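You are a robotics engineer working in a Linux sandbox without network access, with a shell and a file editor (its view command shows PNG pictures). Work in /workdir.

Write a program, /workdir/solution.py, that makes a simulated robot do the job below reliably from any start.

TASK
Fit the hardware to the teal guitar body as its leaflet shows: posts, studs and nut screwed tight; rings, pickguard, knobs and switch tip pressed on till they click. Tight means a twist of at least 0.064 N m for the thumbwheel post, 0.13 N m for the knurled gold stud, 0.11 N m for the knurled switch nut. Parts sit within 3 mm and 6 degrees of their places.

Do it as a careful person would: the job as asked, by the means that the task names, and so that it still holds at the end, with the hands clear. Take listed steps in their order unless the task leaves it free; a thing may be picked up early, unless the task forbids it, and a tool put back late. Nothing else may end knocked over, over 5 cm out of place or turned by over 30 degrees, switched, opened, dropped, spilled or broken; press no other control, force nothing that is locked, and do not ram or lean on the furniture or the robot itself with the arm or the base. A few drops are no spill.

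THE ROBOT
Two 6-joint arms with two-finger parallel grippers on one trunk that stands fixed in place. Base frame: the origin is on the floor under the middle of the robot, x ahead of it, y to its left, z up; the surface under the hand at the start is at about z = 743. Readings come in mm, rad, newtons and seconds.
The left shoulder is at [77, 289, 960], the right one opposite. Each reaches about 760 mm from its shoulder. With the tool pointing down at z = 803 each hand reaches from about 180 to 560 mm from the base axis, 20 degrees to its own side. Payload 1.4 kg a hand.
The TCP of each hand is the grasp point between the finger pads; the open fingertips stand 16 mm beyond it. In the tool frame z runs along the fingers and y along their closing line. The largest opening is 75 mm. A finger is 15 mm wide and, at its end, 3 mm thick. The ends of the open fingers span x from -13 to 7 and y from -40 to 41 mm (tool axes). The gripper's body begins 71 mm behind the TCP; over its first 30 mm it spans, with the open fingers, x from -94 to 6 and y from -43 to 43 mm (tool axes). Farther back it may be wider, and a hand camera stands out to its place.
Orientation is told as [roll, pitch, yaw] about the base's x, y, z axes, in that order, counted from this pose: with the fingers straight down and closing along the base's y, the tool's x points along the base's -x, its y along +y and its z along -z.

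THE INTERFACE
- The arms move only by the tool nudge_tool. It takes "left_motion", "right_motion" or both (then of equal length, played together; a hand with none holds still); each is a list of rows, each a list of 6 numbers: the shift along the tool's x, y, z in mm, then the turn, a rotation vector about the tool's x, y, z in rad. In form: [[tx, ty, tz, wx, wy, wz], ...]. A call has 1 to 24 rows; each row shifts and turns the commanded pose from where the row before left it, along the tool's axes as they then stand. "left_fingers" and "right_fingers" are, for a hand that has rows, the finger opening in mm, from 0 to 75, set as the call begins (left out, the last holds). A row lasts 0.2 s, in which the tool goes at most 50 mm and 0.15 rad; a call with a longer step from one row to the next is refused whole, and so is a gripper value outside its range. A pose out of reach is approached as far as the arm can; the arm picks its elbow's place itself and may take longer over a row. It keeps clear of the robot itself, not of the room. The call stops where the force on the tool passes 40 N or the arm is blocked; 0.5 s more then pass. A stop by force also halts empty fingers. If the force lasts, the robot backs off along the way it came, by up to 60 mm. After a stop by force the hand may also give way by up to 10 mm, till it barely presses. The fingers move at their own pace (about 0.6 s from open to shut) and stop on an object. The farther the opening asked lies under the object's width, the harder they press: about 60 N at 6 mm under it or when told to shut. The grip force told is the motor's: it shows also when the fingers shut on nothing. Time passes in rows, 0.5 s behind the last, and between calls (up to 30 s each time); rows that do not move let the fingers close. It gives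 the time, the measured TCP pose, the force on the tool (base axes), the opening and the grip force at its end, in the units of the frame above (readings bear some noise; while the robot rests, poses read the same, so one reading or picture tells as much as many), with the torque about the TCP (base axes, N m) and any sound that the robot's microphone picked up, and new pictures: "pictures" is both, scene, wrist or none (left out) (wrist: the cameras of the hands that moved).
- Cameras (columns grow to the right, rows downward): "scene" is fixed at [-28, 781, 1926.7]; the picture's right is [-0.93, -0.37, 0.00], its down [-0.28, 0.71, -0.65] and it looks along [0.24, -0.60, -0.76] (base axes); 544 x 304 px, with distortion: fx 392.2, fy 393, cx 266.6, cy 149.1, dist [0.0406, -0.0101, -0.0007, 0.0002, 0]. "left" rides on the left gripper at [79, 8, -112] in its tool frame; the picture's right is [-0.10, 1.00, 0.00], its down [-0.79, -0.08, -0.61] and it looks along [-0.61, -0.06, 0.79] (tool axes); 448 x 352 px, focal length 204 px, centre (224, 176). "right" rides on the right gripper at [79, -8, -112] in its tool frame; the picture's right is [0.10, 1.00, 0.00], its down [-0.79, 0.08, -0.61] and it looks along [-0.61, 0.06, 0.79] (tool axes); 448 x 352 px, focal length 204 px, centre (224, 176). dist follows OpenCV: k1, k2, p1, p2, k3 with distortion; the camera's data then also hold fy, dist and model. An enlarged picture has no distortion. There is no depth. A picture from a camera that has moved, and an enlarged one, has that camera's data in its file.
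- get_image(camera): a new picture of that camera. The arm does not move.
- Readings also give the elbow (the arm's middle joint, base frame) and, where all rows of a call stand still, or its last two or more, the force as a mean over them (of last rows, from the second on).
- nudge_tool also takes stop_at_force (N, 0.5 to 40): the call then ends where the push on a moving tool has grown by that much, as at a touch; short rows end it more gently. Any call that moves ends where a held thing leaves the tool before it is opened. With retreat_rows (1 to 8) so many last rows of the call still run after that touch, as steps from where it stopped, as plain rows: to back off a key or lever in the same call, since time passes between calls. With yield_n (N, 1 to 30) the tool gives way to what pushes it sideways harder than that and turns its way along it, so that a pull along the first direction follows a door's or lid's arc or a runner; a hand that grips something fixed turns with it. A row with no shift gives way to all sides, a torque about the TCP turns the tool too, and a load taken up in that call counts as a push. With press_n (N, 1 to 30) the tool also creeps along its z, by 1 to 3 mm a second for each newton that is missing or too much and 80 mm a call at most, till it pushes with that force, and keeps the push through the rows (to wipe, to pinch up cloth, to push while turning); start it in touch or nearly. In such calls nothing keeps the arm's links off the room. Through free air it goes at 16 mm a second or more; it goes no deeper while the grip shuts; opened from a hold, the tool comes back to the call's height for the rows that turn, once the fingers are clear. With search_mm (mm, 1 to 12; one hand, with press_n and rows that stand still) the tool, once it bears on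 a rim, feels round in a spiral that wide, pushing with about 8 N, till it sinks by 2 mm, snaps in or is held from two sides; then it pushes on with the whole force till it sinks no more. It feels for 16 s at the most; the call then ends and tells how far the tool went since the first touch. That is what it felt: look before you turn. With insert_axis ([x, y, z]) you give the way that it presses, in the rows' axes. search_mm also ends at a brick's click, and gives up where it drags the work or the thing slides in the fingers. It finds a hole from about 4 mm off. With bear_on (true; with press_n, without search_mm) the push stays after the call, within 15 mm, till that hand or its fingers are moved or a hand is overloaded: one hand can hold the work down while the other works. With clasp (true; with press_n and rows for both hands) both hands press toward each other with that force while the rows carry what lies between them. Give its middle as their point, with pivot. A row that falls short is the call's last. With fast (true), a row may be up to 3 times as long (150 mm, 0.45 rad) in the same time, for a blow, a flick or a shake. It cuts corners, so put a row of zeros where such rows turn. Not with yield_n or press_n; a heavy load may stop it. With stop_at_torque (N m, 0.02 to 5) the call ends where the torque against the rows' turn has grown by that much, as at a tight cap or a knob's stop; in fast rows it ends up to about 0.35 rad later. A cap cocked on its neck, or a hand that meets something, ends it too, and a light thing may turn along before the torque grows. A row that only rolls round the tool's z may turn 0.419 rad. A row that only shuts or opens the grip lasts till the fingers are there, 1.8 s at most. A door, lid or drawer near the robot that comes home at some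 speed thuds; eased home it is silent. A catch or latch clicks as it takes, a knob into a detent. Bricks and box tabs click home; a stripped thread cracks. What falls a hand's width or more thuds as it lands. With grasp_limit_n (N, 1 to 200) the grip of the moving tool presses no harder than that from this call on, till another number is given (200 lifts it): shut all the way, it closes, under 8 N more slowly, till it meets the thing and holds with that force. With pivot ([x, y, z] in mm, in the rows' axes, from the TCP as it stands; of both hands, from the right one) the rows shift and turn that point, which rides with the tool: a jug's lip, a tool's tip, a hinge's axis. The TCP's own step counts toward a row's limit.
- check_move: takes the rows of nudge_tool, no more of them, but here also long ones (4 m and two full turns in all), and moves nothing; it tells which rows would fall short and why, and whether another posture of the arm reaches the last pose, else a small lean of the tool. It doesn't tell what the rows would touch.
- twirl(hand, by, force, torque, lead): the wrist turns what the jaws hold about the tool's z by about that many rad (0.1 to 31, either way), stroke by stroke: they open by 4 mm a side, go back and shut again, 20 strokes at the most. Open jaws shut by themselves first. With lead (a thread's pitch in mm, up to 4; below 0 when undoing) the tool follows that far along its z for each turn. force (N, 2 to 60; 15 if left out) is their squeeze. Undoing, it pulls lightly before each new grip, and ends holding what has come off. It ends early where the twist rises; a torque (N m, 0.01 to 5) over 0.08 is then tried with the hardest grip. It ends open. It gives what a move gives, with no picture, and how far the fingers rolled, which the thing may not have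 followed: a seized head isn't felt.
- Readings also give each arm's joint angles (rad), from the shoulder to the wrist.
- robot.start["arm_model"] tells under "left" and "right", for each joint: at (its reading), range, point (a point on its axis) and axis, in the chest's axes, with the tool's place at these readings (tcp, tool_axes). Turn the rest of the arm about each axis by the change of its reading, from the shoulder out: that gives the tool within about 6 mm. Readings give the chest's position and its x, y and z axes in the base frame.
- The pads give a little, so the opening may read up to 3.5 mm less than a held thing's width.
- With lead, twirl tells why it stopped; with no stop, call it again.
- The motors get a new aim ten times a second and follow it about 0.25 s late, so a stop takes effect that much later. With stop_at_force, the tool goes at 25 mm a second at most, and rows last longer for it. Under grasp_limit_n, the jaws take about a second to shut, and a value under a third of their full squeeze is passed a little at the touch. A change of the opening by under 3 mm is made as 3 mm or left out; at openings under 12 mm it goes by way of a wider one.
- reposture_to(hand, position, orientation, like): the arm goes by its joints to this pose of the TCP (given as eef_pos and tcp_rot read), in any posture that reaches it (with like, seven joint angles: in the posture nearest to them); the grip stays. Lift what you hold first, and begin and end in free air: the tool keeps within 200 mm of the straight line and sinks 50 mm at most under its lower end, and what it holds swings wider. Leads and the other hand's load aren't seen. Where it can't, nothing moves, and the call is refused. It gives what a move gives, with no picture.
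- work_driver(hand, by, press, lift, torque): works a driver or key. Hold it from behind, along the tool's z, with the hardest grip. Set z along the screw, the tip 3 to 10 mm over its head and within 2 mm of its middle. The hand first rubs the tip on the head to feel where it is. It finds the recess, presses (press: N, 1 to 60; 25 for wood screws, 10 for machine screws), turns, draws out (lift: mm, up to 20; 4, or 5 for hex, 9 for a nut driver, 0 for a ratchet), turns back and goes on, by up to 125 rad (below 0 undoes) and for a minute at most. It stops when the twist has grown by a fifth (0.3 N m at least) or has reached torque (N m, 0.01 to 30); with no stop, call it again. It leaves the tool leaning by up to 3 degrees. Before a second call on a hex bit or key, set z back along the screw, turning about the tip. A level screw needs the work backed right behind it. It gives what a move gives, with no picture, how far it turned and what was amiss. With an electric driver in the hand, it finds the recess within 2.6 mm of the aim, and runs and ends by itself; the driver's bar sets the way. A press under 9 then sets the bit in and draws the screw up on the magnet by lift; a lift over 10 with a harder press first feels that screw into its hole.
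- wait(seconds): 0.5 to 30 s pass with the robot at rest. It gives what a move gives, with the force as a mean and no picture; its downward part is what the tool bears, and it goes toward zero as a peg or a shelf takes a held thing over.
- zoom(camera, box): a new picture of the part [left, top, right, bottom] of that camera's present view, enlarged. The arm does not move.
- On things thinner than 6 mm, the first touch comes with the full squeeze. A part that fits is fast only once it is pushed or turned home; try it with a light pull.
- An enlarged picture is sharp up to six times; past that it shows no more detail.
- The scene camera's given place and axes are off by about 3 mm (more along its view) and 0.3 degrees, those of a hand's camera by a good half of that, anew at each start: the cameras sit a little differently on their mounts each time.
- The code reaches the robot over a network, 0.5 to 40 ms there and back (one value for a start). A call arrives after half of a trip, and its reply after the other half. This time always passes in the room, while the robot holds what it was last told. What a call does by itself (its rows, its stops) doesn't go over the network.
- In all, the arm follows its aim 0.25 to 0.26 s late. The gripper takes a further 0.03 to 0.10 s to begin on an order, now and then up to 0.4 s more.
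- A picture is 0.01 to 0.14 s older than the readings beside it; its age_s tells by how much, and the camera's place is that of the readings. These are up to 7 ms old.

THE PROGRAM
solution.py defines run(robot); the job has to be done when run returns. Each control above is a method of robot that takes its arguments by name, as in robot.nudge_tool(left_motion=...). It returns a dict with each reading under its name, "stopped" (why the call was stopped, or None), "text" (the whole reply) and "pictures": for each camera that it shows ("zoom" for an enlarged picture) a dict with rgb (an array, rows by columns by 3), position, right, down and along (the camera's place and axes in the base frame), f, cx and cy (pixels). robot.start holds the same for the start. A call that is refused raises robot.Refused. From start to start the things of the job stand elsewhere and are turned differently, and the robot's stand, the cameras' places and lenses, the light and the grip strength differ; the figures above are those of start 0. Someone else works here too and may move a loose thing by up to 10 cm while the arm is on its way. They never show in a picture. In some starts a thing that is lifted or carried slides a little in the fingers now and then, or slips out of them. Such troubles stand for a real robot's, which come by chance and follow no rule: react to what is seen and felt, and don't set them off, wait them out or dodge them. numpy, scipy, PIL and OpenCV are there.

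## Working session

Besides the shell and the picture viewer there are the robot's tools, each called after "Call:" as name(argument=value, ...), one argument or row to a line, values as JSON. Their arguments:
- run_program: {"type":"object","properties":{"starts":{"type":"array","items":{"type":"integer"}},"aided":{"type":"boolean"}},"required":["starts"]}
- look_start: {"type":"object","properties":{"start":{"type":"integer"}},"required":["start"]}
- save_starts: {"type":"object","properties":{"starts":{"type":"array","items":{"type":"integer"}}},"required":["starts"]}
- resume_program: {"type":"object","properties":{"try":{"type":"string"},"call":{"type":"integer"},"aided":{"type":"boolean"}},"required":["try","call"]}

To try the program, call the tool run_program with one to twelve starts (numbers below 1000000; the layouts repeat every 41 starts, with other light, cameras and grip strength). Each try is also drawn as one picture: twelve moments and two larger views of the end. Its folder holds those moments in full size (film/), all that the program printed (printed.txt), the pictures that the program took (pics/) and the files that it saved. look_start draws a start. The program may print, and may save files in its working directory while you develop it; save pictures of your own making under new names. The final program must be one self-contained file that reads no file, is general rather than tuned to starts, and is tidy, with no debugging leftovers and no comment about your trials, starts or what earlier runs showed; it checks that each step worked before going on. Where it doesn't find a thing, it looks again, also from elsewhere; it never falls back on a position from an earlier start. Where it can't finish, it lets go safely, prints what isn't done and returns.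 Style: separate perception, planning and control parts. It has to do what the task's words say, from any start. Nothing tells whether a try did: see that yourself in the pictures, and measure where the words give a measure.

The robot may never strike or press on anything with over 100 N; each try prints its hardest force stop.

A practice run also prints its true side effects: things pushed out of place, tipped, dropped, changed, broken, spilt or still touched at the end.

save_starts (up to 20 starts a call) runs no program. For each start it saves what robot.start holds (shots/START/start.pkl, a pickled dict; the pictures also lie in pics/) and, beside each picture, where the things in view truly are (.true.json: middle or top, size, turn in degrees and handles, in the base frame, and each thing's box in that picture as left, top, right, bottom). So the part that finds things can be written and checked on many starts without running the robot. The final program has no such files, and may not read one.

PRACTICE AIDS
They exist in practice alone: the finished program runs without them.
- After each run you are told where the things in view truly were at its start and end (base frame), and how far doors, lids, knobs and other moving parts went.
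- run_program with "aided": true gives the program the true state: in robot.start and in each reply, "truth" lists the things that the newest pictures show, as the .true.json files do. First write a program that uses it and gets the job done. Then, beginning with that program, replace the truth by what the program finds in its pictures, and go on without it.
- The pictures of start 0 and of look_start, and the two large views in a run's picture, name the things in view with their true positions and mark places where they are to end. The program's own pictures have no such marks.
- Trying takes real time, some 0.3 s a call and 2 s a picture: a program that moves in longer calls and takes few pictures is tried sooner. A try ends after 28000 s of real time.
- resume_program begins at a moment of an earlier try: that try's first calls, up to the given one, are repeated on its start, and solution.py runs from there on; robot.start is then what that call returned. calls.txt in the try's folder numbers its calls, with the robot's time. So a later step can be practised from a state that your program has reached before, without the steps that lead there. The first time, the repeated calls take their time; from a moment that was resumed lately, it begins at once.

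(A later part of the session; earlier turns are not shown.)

```bash
cd /workdir; ls; ls src dev; wc -l src/*; cat solution.py; cat dev/head.txt
```

```text
dev
mont.py
pics
runs
shots
solution.py
src
src_bak1
src_bak_ctx5
src_bak_ctx6
start0
v
dev:
C7.pkl
D10.pkl
D9.pkl
Fa.pkl
Fb.pkl
G7.pkl
G8.pkl
__pycache__
a0.py
ba.py
base.py
build.py
c.py
calib.py
d1.py
d10.py
d11.py
d12.py
d13.py
d14.py
d15.py
d16.py
d17.py
d18.py
d19.py
d2.py
d20.py
d21.py
d22.py
d23.py
d24.py
d25.py
d26.py
d27.py
d28.py
d29.py
d3.py
d30.py
d31.py
d4.py
d40.py
d41.py
d42.py
d43.py
d44.py
d45.py
d46.py
d47.py
d48.py
d49.py
d5.py
d50.py
d51.py
d52.py
d53.py
d54.py
d6.py
d60.py
d61.py
d62.py
d63.py
d7.py
d71.py
d72.py
d73.py
d8.py
d9.py
dims.py
e.py
e1.py
e2.py
e3.py
e4.py
e70.py
e71.py
e72.py
e73.py
e74.py
ed.py
feet.py
finals.py
head.txt
lib.py
m.sh
n.sh
p.sh
pick.py
plot.py
raw.py
selfcol.pkl
show.py
slides.py
spy.py
stats.py
steps.py

src:
00_head.py
10_geometry.py
15_kinematics.py
20_models.py
30_fitting.py
35_colours.py
37_parts.py
40_bench.py
45_closeup.py
50_planning.py
60_arm.py
70_survey.py
80_skills.py
90_job.py
    20 src/00_head.py
   246 src/10_geometry.py
    61 src/15_kinematics.py
   228 src/20_models.py
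   236 src/30_fitting.py
    71 src/35_colours.py
   151 src/37_parts.py
   228 src/40_bench.py
    69 src/45_closeup.py
   370 src/50_planning.py
   216 src/60_arm.py
   145 src/70_survey.py
   265 src/80_skills.py
   166 src/90_job.py
  2472 total
import sys; sys.path.insert(0,'/workdir/dev')
from spy import *
import traceback
def run(robot):
    robot=Spy(robot)
    try: work(robot)
    except Exception: say("".join(l for l in traceback.format_exc().splitlines(1) if not l.startswith("    ")))
    finally: robot.done()
from steps import *
import cProfile
def work(robot):
    p=cProfile.Profile()
    if ST==0: p.enable()
    try:
        F=begin(robot);steps(F,range(20));F.stand_clear()
    finally:
        if ST==0: p.disable();p.dump_stats('prof')
import sys; sys.path.insert(0,'/workdir/dev')
from spy import *
import traceback
def run(robot):
    robot=Spy(robot)
    try: work(robot)
    except Exception: say("".join(l for l in traceback.format_exc().splitlines(1) if not l.startswith("    ")))
    finally: robot.done()
```

```bash
cd /workdir; cat src/00_head.py src/10_geometry.py src/15_kinematics.py src/20_models.py
```

```text
"""Fit the hardware to the teal guitar body, in the order of its leaflet."""

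from contextlib import suppress
from functools import cache, cached_property
from itertools import product

import cv2
import numpy as np
from scipy.interpolate import CubicSpline
from scipy.optimize import least_squares, linear_sum_assignment
from scipy.spatial import ConvexHull
from scipy.spatial.transform import Rotation


class Trouble(Exception):
    """A step did not go as planned."""


class Lost(Trouble):
    """A part is not where it was thought to be."""
# =====================================================================================================
# GEOMETRY: poses are 4 x 4 matrices in mm; shapes are edge samples, convex solids and coloured patches
# =====================================================================================================

X, Y, Z = np.eye(3)


def unit(v):
    v = np.asarray(v, float)
    return v / (np.linalg.norm(v, axis=-1, keepdims=True) + 1e-12)


def length(v):
    return float(np.linalg.norm(v))


def wrap(angle, period=2 * np.pi):
    return (angle + period / 2) % period - period / 2


def shift(*v):
    pose = np.eye(4)
    pose[:3, 3] = np.hstack(v)
    return pose


def turn(vector):
    pose = np.eye(4)
    pose[:3, :3] = cv2.Rodrigues(np.asarray(vector, float))[0]
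    return pose


def turn_about(point, vector):
    return shift(point) @ turn(vector) @ shift(-np.asarray(point))


def rotvec(pose):
    return Rotation.from_matrix(pose[:3, :3]).as_rotvec()


def swing(a, b):
    """The least rotation vector that takes direction a to direction b."""
    axis = np.cross(unit(a), unit(b))
    return unit(axis) * np.arctan2(length(axis), unit(a) @ unit(b))


def inverse(pose):
    out = np.eye(4)
    out[:3, :3] = pose[:3, :3].T
    out[:3, 3] = -pose[:3, :3].T @ pose[:3, 3]
    return out


def apply(pose, points):
    return np.asarray(points, float) @ pose[:3, :3].T + pose[:3, 3]


def origin(pose):
    return pose[:3, 3].copy()


def heading(pose):
    return float(np.arctan2(pose[1, 0], pose[0, 0]))


def lean(pose):
    return float(np.arccos(np.clip(pose[2, 2], -1, 1)))


def upright(pose):
    return turn_about(origin(pose), swing(pose[:3, 2], Z)) @ pose


def blend(a, b, share):
    pose = turn(share * rotvec(b @ inverse(a))) @ a
    pose[:3, 3] = (1 - share) * a[:3, 3] + share * b[:3, 3]
    return pose


def eased(count):
    """Shares of a way, in a little more than so many steps, that begin and end gently."""
    shares = np.linspace(0, 1, int(count) + 2)[1:]
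    return 0.4 * shares + 0.3 * (1 - np.cos(np.pi * shares))


def circle(radius, x=0.0, y=0.0, sides=36, phase=0.0):
    angle = phase + np.arange(sides) * 2 * np.pi / sides
    return np.c_[x + radius * np.cos(angle), y + radius * np.sin(angle)]


def oblong(width, depth, radius=0.01, x=0.0, y=0.0):
    """A rectangle with rounded corners, anticlockwise."""
    arc = np.linspace(0, np.pi / 2, int(2.5 + radius)) if radius > 0.1 else np.array([np.pi / 4])
    corners = []
    for k, (sx, sy) in enumerate([(1, 1), (-1, 1), (-1, -1), (1, -1)]):
        angle = arc + k * np.pi / 2
        corners.append(np.c_[x + sx * (width / 2 - radius) + radius * np.cos(angle),
                             y + sy * (depth / 2 - radius) + radius * np.sin(angle)])
    return np.vstack(corners)


def inside(polygon, point):
    """Signed distance of a point from a polygon's rim, positive within."""
    return cv2.pointPolygonTest(np.asarray(polygon, np.float32)[:, :2].copy(), (float(point[0]), float(point[1])), True)


class Solid:
    """The convex hull of some points."""

    def __init__(self, corners, planes=None):
        self.corners = np.asarray(corners, float)
        self.planes = np.unique(ConvexHull(self.corners).equations.round(5), axis=0) if planes is None else planes
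        self.middle = (self.corners.min(0) + self.corners.max(0)) / 2
        self.radius = np.linalg.norm(self.corners - self.middle, axis=1).max()

    def moved(self, pose):
        return Solid(apply(pose, self.corners), self.planes @ inverse(pose))

    def gap(self, points):
        """A lower bound of each point's distance from the solid, negative within."""
        return (points @ self.planes[:, :3].T + self.planes[:, 3]).max(1)

    def hides(self, points, eye, grow=-0.12):
        rays = unit(points - eye)
        near = np.flatnonzero(np.linalg.norm(np.cross(rays, self.middle - eye), axis=1) < self.radius + abs(grow))
        start = points[near] @ self.planes[:, :3].T + self.planes[:, 3] - grow
        rate = -rays[near] @ self.planes[:, :3].T + 1e-9
        meet = -start / rate
        enter = np.where(rate < 0, meet, 0).max(1, initial=0)
        leave = np.where(rate > 0, meet, np.inf).min(1, initial=np.inf)
        hidden = np.zeros(len(points), bool)
        hidden[near] = enter < np.minimum(leave, np.linalg.norm(points[near] - eye, axis=1))
        return hidden


class Shape:
    """What a thing looks like and the room it takes, in its own frame."""

    def __init__(self, pitch=1.0):
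        self.pitch = pitch
        self.edges = np.zeros((0, 14))   # point, tangent, normals of the two faces, crease or not, length
        self.patches = np.zeros((0, 7))  # point, normal, colour
        self.solids = []

    def lines(self, starts, ends, first, second, crease):
        size = np.linalg.norm(ends - starts, axis=1)
        count = np.where(size > 0.02, np.ceil(size / self.pitch + 0.013), 0).astype(int)
        index = np.repeat(np.arange(len(size)), count)
        share = np.concatenate([(np.arange(n) + 0.5) / max(n, 1) for n in count])[:, None]
        first, second = np.broadcast_to(first, starts.shape), np.broadcast_to(second, starts.shape)
        rows = np.c_[starts[index] + share * (ends - starts)[index], unit(ends - starts)[index], first[index],
                     second[index], np.broadcast_to(crease, size.shape)[index], size[index] / count[index]]
        self.edges = np.vstack([self.edges, rows])
        return self

    def mark(self, outline, z, facing=1, closed=True):
        """A line on a level face: the rim of a hole or of a patch of colour."""
        ring = np.c_[outline, np.full(len(outline), z)]
        last = None if closed else -1
        return self.lines(ring[:last], np.roll(ring, -1, 0)[:last], facing * Z, facing * Z, 1)

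    def paint(self, points, z, colour, normal=Z):
        points = np.atleast_2d(points)
        ones = np.ones((len(points), 1))
        self.patches = np.vstack([self.patches, np.c_[points, z * ones, normal * ones, colour * ones]])
        return self

    def block(self, outline, low, high):
        """A solid that shows no edges of its own."""
        self.solids.append(Solid([[*p, z] for p in outline for z in (low, high)]))
        return self

    def loft(self, outline, profile, colour=None, solid=True):
        """An outline swept through (inset, height) pairs, from below; a clockwise outline makes a hole."""
        side = unit((np.roll(outline, -1, 0) - outline) @ [[0, -1], [1, 0]])
        before = np.roll(side, 1, 0)
        mitre = (side + before) / (1 + (side * before).sum(1))[:, None]
        rings = [np.c_[outline - inset * mitre, np.full(len(outline), z)] for inset, z in profile]
        faces = [unit(np.c_[side * (z1 - z0), np.full(len(side), i1 - i0)])
                 for (i0, z0), (i1, z1) in zip(profile, profile[1:])]
        for ring, under, over in zip(rings, [-Z] + faces, faces + [Z]):
            self.lines(ring, np.roll(ring, -1, 0), under, over, (under * over).sum(1) < 0.84)
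        for low, high, face in zip(rings, rings[1:], faces):
            self.lines(low, high, face, np.roll(face, 1, 0), (face * np.roll(face, 1, 0)).sum(1) < 0.6)
            if colour is not None and high[0, 2] - low[0, 2] > 4:
                middle = (low + high + np.roll(low + high, -1, 0)) / 4
                self.paint(middle[::2, :2], middle[0, 2], colour, face[::2])
        if solid:
            self.solids.append(Solid(np.vstack(rings)))
        return self

    def lathe(self, profile, colour=None, x=0.0, y=0.0):
        """A convex body of revolution through (radius, height) pairs."""
        widest = max(r for r, _ in profile)
        return self.loft(circle(widest, x, y, 48 if widest > 4.4 else 24), [(widest - r, z) for r, z in profile], colour)

    def add(self, other, pose):
        spin = pose[:3, :3].T
        e, p = other.edges, other.patches
        self.edges = np.vstack([self.edges, np.c_[apply(pose, e[:, :3]), e[:, 3:6] @ spin, e[:, 6:9] @ spin,
                                                  e[:, 9:12] @ spin, e[:, 12:]]])
        self.patches = np.vstack([self.patches, np.c_[apply(pose, p[:, :3]), p[:, 3:6] @ spin, p[:, 6]]])
        self.solids += other.placed(pose)
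        return self

    def placed(self, pose):
        return [s.moved(pose) for s in self.solids]

    @cached_property
    def corners(self):
        points = np.vstack([s.corners for s in self.solids])
        return points[ConvexHull(points).vertices]

    @cached_property
    def middle(self):
        return (self.corners.min(0) + self.corners.max(0)) / 2

    @cached_property
    def radius(self):
        return float(np.linalg.norm(self.corners - self.middle, axis=1).max())

    def unhidden(self, rows, pose, eye, screens):
        own_eye = apply(inverse(pose), eye)
        for solid in self.solids:
            rows = rows[~solid.hides(rows[:, :3], own_eye)]
        for solid in screens:
            rows = rows[~solid.hides(apply(pose, rows[:, :3]), eye, 0.6)]
        return rows

    def outline_from(self, pose, eye, screens=(), wanted=None):
        """Points, tangents and lengths of the edges that an eye sees."""
        e = self.edges
        look = unit(apply(inverse(pose), eye) - e[:, :3])
        first, second = (look * e[:, 6:9]).sum(1), (look * e[:, 9:12]).sum(1)
        e = e[(first * second < 0) | ((e[:, 12] > 0) & (np.minimum(first, second) > 0))]
        if wanted is not None:
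            e = e[wanted(apply(pose, e[:, :3]))]
        e = self.unhidden(e, pose, eye, screens)
        return apply(pose, e[:, :3]), e[:, 3:6] @ pose[:3, :3].T, e[:, 13]

    def patches_from(self, pose, eye, screens=()):
        """Points and colours of the patches that an eye sees."""
        p = self.patches
        p = p[(unit(apply(inverse(pose), eye) - p[:, :3]) * p[:, 3:6]).sum(1) > 0.3]
        p = self.unhidden(p, pose, eye, screens)
        return apply(pose, p[:, :3]), p[:, 6].astype(int)
# =====================================================================================================
# KINEMATICS: six angles (azimuth, shoulder, elbow, wrist pitch, wrist yaw, roll), alike for both arms
# =====================================================================================================

LINKS = np.array([(0, 0, 0), (20, 0, 0), (0, 0, 264), (-60, 0, 245), (0, 0, 73.9), (0, 0, 0), (44, 0, 166.5)])
AXES = np.array([Z, Y, Y, Y, -X, -Z])
RANGES = np.array([(-2.5, 2.5), (-1.535, 2.059), (0.25, 3.054), (-1.535, 1.535), (-1.535, 1.535), (-2.059, 2.059)])
USUAL_ANGLES = np.array([0, 0.7, 1.5, 0.9, 0, 0])
DOWN = np.diag([-1.0, 1.0, -1.0, 1.0])


def joint_frames(base, angles):
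    """The frames of the six joints and of the tool, for one set of angles or an array of them."""
    angles = np.asarray(angles, float)
    frame, frames = shift(base), []
    for k, axis in enumerate(AXES):
        cross = np.zeros((4, 4))
        cross[:3, :3] = np.cross(np.eye(3), axis)
        angle = angles[..., k, None, None]
        frame = frame @ shift(LINKS[k]) @ (np.eye(4) + np.sin(angle) * cross + (1 - np.cos(angle)) * (cross @ cross))
        frames.append(frame)
    return frames + [frame @ shift(LINKS[-1])]


def forward(base, angles):
    return joint_frames(base, angles)[-1]


def jacobian_at(base, angles, point):
    """How a point that rides on the tool shifts, and how the tool turns, with each joint."""
    frames = joint_frames(base, angles)[:-1]
    axes = np.array([frame[:3, :3] @ axis for frame, axis in zip(frames, AXES)])
    return np.vstack([np.cross(axes, point - np.array([origin(frame) for frame in frames])).T, axes.T])


def backward(base, tools):
    """The angles for one tool pose or an array of them, elbow up; not numbers where it is too far."""
    wrist = tools[..., :3, 3] - tools[..., :3, :3] @ LINKS[-1] - base
    azimuth = np.arctan2(wrist[..., 1], wrist[..., 0])
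    out = np.stack([np.cos(azimuth), np.sin(azimuth), 0 * azimuth], -1)
    side = np.einsum("...i,...ij->...j", np.cross(Z, out), tools[..., :3, :3])
    pitch = np.arctan2((out * tools[..., :3, 2]).sum(-1), tools[..., 2, 2]) % (2 * np.pi)
    far = (out * wrist).sum(-1) - LINKS[1, 0] - LINKS[4, 2] * np.sin(pitch)
    high = wrist[..., 2] - LINKS[4, 2] * np.cos(pitch)
    upper, fore = length(LINKS[2]), length(LINKS[3])
    with np.errstate(invalid="ignore"):
        bend = np.arccos((far ** 2 + high ** 2 - upper ** 2 - fore ** 2) / (2 * upper * fore))
    shoulder = np.arctan2(far, high) - np.arctan2(fore * np.sin(bend), upper + fore * np.cos(bend))
    elbow = bend - np.arctan2(LINKS[3, 0], LINKS[3, 2])
    return np.stack([azimuth, shoulder, elbow, pitch - shoulder - elbow, np.arcsin(np.clip(side[..., 2], -1, 1)),
                     np.arctan2(-side[..., 0], side[..., 1])], -1)


def leeway(angles):
    """How far the angles are from the nearest joint limit; negative beyond it."""
    return np.nan_to_num(np.minimum(angles - RANGES[:, 0], RANGES[:, 1] - angles).min(-1), nan=-1.0)


def hand_pose(point, yaw=0.0, tilt=0.0):
    """Fingers down with the camera behind them; tilt swings the fingers away from the camera's side."""
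    return shift(point) @ turn(Z * yaw) @ turn(-Y * tilt) @ DOWN
# =====================================================================================================
# THE THINGS: each part has its origin in the middle of its foot and its z up, as it is fitted
# =====================================================================================================

GREEN, CREAM, GOLD, AMBER, BLACK, STEEL, TEAL = range(7)

# The body's frame: on its top, in the middle pickup cavity; x toward the neck.
POST_HOLES = [(-102, 37), (-102, -37)]
STUD_HOLES = [(-150, 41), (-150, -41)]
CAVITIES = [(-56, 0), (0, 0), (56, 0)]
GUARD_PINS = [(-6, -71), (66, -71)]
TONE_POTS = [(-126, -80), (-174, -98)]
VOLUME_POTS = [(-74, -98), (-120, -126)]
SWITCH = (116, 84)
BODY_RIM = [(161.0, 29.6), (151.5, 32.7), (144.0, 36.4), (142.5, 45.9), (151.7, 57.1), (165.5, 64.6), (171.3, 75.4),
            (169.7, 93.6), (156.1, 108.9), (129.6, 119.2), (100.2, 121.4), (79.0, 116.5), (55.6, 105.9), (31.5, 97.8),
            (10.6, 97.7), (-17.5, 107.4), (-50.9, 130.8), (-82.6, 145.5), (-117.8, 150.0), (-156.1, 142.3),
            (-191.1, 119.8), (-214.4, 86.9), (-228.1, 42.7), (-231.0, 0.0), (-228.3, -43.3), (-216.9, -83.8),
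            (-194.6, -119.4), (-164.7, -141.5), (-125.0, -151.9), (-89.3, -149.1), (-57.9, -136.5), (-27.9, -114.0),
            (-4.4, -101.8), (17.6, -99.1), (40.0, -103.1), (59.2, -111.4), (77.9, -118.4), (100.1, -120.7),
            (119.3, -114.9), (128.9, -98.8), (125.5, -82.5), (112.9, -66.7), (108.2, -55.2), (116.7, -40.6),
            (135.1, -33.6), (152.1, -32.9), (160.1, -30.2)]


def body_rim():
    along = np.r_[0, np.cumsum(np.linalg.norm(np.diff(BODY_RIM, axis=0), axis=1))]
    return CubicSpline(along, BODY_RIM)(np.linspace(0, along[-1], 500))


def body_shape():
    s = Shape(1.5).mark(body_rim(), 0, closed=False)
    s.mark(np.array([(160, 27.4), (88.1, 27.4), (88.1, -27.4), (160, -27.4)]), 0, closed=False)
    for place in CAVITIES:
        s.mark(oblong(37.9, 69.9, 2.1, *place), 0)
    for place in POST_HOLES:
        s.mark(circle(6.1, *place), 0.4).mark(circle(3.15, *place), 0.4)
    for place in STUD_HOLES:
        s.lathe([(5.95, 0), (5.95, 3.05)], None, *place).mark(circle(3.9, *place), 3.05)
    for place in GUARD_PINS:
        s.lathe([(5.05, 0), (5.05, 6.0)], None, *place)
        s.lathe([(1.95, 6.0), (1.95, 11.0), (1.0, 12.0)], None, *place)
    for place in TONE_POTS + VOLUME_POTS:
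        s.loft(circle(6.6, *place, 6, np.pi / 6), [(0, 0), (0, 3.0)])
        s.lathe([(2.9, 3.0), (2.9, 12.9), (2.0, 14.0)], None, *place)
    s.lathe([(5.96, 0), (5.96, 8.2), (5.0, 10.1)], None, *SWITCH)
    return s.lathe([(2.0, 10.1), (2.0, 27.1), (1.0, 28.1)], None, *SWITCH)


def post_shape():
    s = Shape().lathe([(1.95, 0), (2.95, 1.05), (2.95, 9.0)]).lathe([(8.58, 9.0), (8.58, 17.0)])
    return s.lathe([(2.0, 17.0), (2.0, 28.8), (1.0, 30.0)]).paint(circle(5, sides=12), 17, STEEL)


def stud_shape():
    s = Shape().lathe([(2.5, 0), (3.45, 0.95), (3.45, 16.0)], GOLD)
    s.lathe([(9.62, 16.0), (9.62, 24.0), (6.2, 25.2), (1, 26.0)], GOLD)
    return s.paint(circle(4, sides=12), 26, GOLD)


def knob_shape(colour):
    s = Shape().lathe([(12.5, 0), (12.5, 13.9), (10.95, 15.45)], colour).mark(circle(7.1), 15.7)
    return s.paint(circle(9, sides=12), 15.45, colour).paint(circle(4, sides=8), 15.7, STEEL)


def washer_shape(radius, bore, height, colour):
    s = Shape().lathe([(radius, 0), (radius, height)]).mark(circle(bore), height).mark(circle(bore), 0, -1)
    return s.paint(circle((radius + bore) / 2, sides=16), height, colour)


def nut_shape():
    return washer_shape(9.62, 6.45, 7.05, STEEL)


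def plate_shape():
    return washer_shape(17, 6.36, 3.0, CREAM)


def tip_shape():
    s = Shape().lathe([(5.22, 0), (5.22, 14.7), (4.65, 16.9), (3.0, 18.7)], CREAM)
    return s.paint(circle(1, sides=4), 18.7, CREAM)


def tailpiece_shape():
    s = Shape().loft(oblong(17.2, 60.0, 2), [(0, 0), (0, 11.5), (0.3, 12.7), (1.1, 13.6), (2.4, 14.0)], GOLD)
    for y in (-41, 41):
        s.lathe([(11, 0), (11, 6.8)], None, 0, y).mark(circle(6.6, 0, y), 6.8).paint(circle(9, 0, y, 6), 6.8, GOLD)
    return s.paint([(0, y) for y in range(-24, 25, 6)], 14.0, GOLD)


def bridge_shape():
    s = Shape().loft(oblong(14.1, 88.1, 6.9), [(0, 0), (0, 9.0)])
    for y in (-37, 37):
        s.mark(circle(2.65, 0, y, 24), 9.0).paint(circle(5, 0, y, 6), 9.0, STEEL)
    for y in 5.2 * np.arange(-5, 6, 2):
        s.loft(oblong(7.7, 8.6, y=y), [(0, 9.0), (0, 9.3)]).block(oblong(3, 8.6, y=y), 9.0, 11.5).paint((0, y), 12, GOLD)
    return s


def humbucker_shape(colour):
    s = Shape(1.5).loft(oblong(36.9, 68.9, 3.0), [(0, 0), (0, 2.0)])
    if colour == STEEL:
        s.loft(oblong(36.9, 68.85, 2.6), [(0, 3.2), (0, 20.5), (0.3, 21.5), (1.0, 22.2), (2.1, 22.5)])
    else:
        s.loft(oblong(35.0, 67.0, 6.0), [(0, 2.0), (0, 20.0)], BLACK)
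        for x in (-9.5, 9.5):
            s.loft(oblong(18.16, 69.1, 8.2, x), [(0, 20.0), (0, 22.6)])
    for x in (-9.4, 9.4):
        for k in range(-5, 6, 2):
            s.mark(circle(2.46, x, k * 5.08, 12), 23)
        s.paint([(x, k * 5.08) for k in range(-4, 5, 2)] * 2, 22.6, colour)
    return s


def ring_shape():
    s = Shape(1.5).loft(oblong(46.15, 90.1, 3.1), [(0, 0), (0, 8.0)], solid=False)
    s.loft(oblong(38.3, 70.25, 2.0)[::-1], [(0, 0), (0, 8.0)], solid=False)
    for sign in (-1, 1):
        s.block(oblong(4, 86, x=21 * sign), 0, 8.0).block(oblong(42, 10, y=40 * sign), 0, 8.0)
        s.paint([(21 * sign, y) for y in range(-30, 31, 12)] + [(x, 40 * sign) for x in (-10, 0, 10)], 8.0, CREAM)
    return s


def pickguard_shape():
    rim = np.array([(-59.97, -15.97), (-57.25, -18.66), (-34.76, -22.26), (44.15, -14.19), (47.04, -11.46),
                    (60.13, 8.33), (56.92, 18.42), (53.84, 20.48), (-55.86, 20.19), (-58.34, 17.09)])
    s = Shape(1.5).mark(rim, 2.7).block(rim, 0, 2.7)
    for x in (-36, 36):
        s.mark(circle(2.35, x, 0, 24), 2.7)
    return s.paint([(x, y) for x in range(-48, 50, 19) for y in (-8, 12)], 2.7, CREAM)


def finger_solids(sign):
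    levels = [(16.3, -4.8, 5, 1.8), (10, -11.5, 5, 3.1), (-12, -37, 5.8, 6.9), (-38, -72, 6.5, 18), (-56, -78, 7, 22)]
    rings = [[(x, y * sign, z) for x in (back, front) for y in (0, thick)] for z, back, front, thick in levels]
    return [Solid(sum(rings[:3], [])), Solid(sum(rings[2:], []))]


FINGERS = {sign: finger_solids(sign) for sign in (-1, 1)}
PALM = Solid([(x, y, z) for x in (-94, 8) for y in (-46, 46) for z in (-101, -54)])


def hand_solids(tool, opening):
    return [s.moved(tool @ shift(0, sign * opening / 2, 0)) for sign in FINGERS for s in FINGERS[sign]] + [PALM.moved(tool)]


def fingers_shape(opening):
    """The outline of both fingers as the hand's own camera sees it."""
    outline = np.array([(6.5, 18.2, -38), (5.8, 7.85, -11.64), (5.2, 4.8, 7), (5.2, 3.9, 12.5), (5.2, 0.66, 16.3),
                        (-4.35, 0.22, 16.3), (-16.76, 0.22, 2.65), (-23, 0.66, 0), (-37, 1.98, -12)])
    s = Shape(0.7)
    for sign in (-1, 1):
        points = (outline + Y * opening / 2) * [1, sign, 1]
        s.lines(points[:-1], points[1:], -Z, -Z, 1)
    return s


def camera_mount(sign):
    mount = shift(79.1, 7.8 * sign, -112.2)
    right, along = unit([-0.0975 * sign, 0.9952, 0]), unit([-0.609, -0.05966 * sign, 0.791])
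    mount[:3, :3] = np.column_stack([right, np.cross(along, right), along])
    return mount


BODY = body_shape()
BODY_SLAB = Solid([(x, y, z) for x in (-220, 160) for y in (-100, 100) for z in (-40, -0.8)])
BODY_HEIGHT = 45.0     # of its top over the table
BODY_LEVEL = 785.0     # of its top, roughly


class Kind:
    """A kind of part, how it can lie and be held, and how it is made fast.

    folds: its rotational symmetry, 0 if round. grips: (x, y, yaw of the hand, width between the fingers);
    pinches: makeshift grips, only for moving it about. floor: the lowest the fingers may reach on it.
    entries: the heights over its seat at which it has to find its way into or over something.
    rest: the height at which it stays till it is pressed or screwed. torque (N m) is for screwed parts.
    lying: the turns about its y with which it can rest on a table, the handiest first.
    hooks: the places by which it is drawn along.
    """

    def __init__(self, name, shape, folds, grips, floor, entries, rest=0.0, clicks=False, torque=0.0,
                 pinches=(), lying=(), hooks=((0, 0),)):
        self.name, self.shape, self.folds, self.grips, self.floor = name, shape, folds, grips, floor
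        self.entries, self.rest, self.clicks, self.torque = entries, rest, clicks, torque
        self.pinches = list(pinches) or [(-0.16 * grips[0][3], *grips[0][1:])] * (not folds)
        self.lying, self.hooks = np.radians(lying), np.c_[hooks, np.full(len(hooks), shape.middle[2])]
        self.colours = sorted(set(shape.patches[:, 6].astype(int)))


def across(width, *places, askew=(0,)):
    return [(0, y, np.pi / 2 + yaw, width) for y in places for yaw in askew]


def around(width):
    return [(0, 0, 0, width)]


def guard_grips(*askew):
    return [(x, 0.6 + 0.052 * x, 0.052 + way + yaw, 38.9 - 0.104 * x + 16 * abs(yaw))
            for x in (0, -19, 19) for way in (0, np.pi) for yaw in askew]


POST = Kind("thumbwheel post", post_shape(), 0, around(17.2), 10.0, [9.0], 3.0, torque=0.064, lying=[90, 118, 58])
STUD = Kind("gold stud", stud_shape(), 0, around(19.2), 19.0, [12.2], 6.0, torque=0.13, lying=[90, 70, 180])
NUT = Kind("switch nut", nut_shape(), 0, around(19.2), 1.5, [25.2, 7.1], 5.0, torque=0.11, lying=[90])
TAILPIECE = Kind("tailpiece", tailpiece_shape(), 2, across(17.2, 0, -14, 14), 1.5, [3.1], lying=[90, 180],
                 pinches=across(22, -41, 41, askew=(-0.7, -0.35, 0, 0.35, 0.7)), hooks=[(0, -22), (0, 22)])
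BRIDGE = Kind("bridge", bridge_shape(), 2, across(14.1, 0, -16, 16), 1.8, [13.0], lying=[90, 180],
              pinches=across(18, -34, 34, askew=(-0.4, 0, 0.4)), hooks=[(0, -18), (0, 18)])
HUMBUCKERS = [Kind(f"{name} humbucker", humbucker_shape(colour), 2, across(37, 0, -14, 14) + around(69), 13.5, [12.0],
                   lying=[90, 180]) for name, colour in (("black", BLACK), ("silver", STEEL), ("cream", CREAM))]
RING = Kind("pickup ring", ring_shape(), 2, across(46.1, 0, -12, 12), 1.8, [11.1], 1.25, clicks=True,
            pinches=across(46.1, -30, 30) + [(0, 40 * side, 0, 10) for side in (-1, 1)]
            + [(21 * side, y, np.pi / 2, 4) for side in (-1, 1) for y in (-18, 0)],
            hooks=[(0, -40), (0, 40), (-21, 0), (21, 0)])
PICKGUARD = Kind("pickguard", pickguard_shape(), 1, guard_grips(0), -3.2, [6.0], 1.25, clicks=True,
                 pinches=guard_grips(-0.35, 0.35), hooks=[(-30, 0), (30, 0)])
TONE_KNOB, VOLUME_KNOB = (Kind(f"{name} knob", knob_shape(colour), 0, around(25), 3.0, [11.0], 1.25, clicks=True,
                               lying=[90, 180]) for name, colour in (("black", BLACK), ("amber", AMBER)))
PLATE = Kind("switch plate", plate_shape(), 0, around(34), 0.0, [28.2, 9.5])
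TIP = Kind("switch tip", tip_shape(), 0, around(10.5), 4.0, [12.0], 4.5, clicks=True, lying=[90])

# The leaflet's steps: what goes where, as the seated part's pose in the body's frame.
STEPS = [(kind, shift(*place, height)) for kind, places, height in [
    (POST, POST_HOLES, -8.6), (TAILPIECE, [np.mean(STUD_HOLES, 0)], 0), (STUD, STUD_HOLES, -9.2),
    (BRIDGE, [np.mean(POST_HOLES, 0)], 8.4), *[(kind, [place], -12) for kind, place in zip(HUMBUCKERS, CAVITIES)],
    (RING, CAVITIES, 0), (PICKGUARD, [np.mean(GUARD_PINS, 0)], 6), (TONE_KNOB, TONE_POTS, 3),
    (VOLUME_KNOB, VOLUME_POTS, 3), (PLATE, [SWITCH], 0), (NUT, [SWITCH], 3), (TIP, [SWITCH], 16)] for place in places]
```

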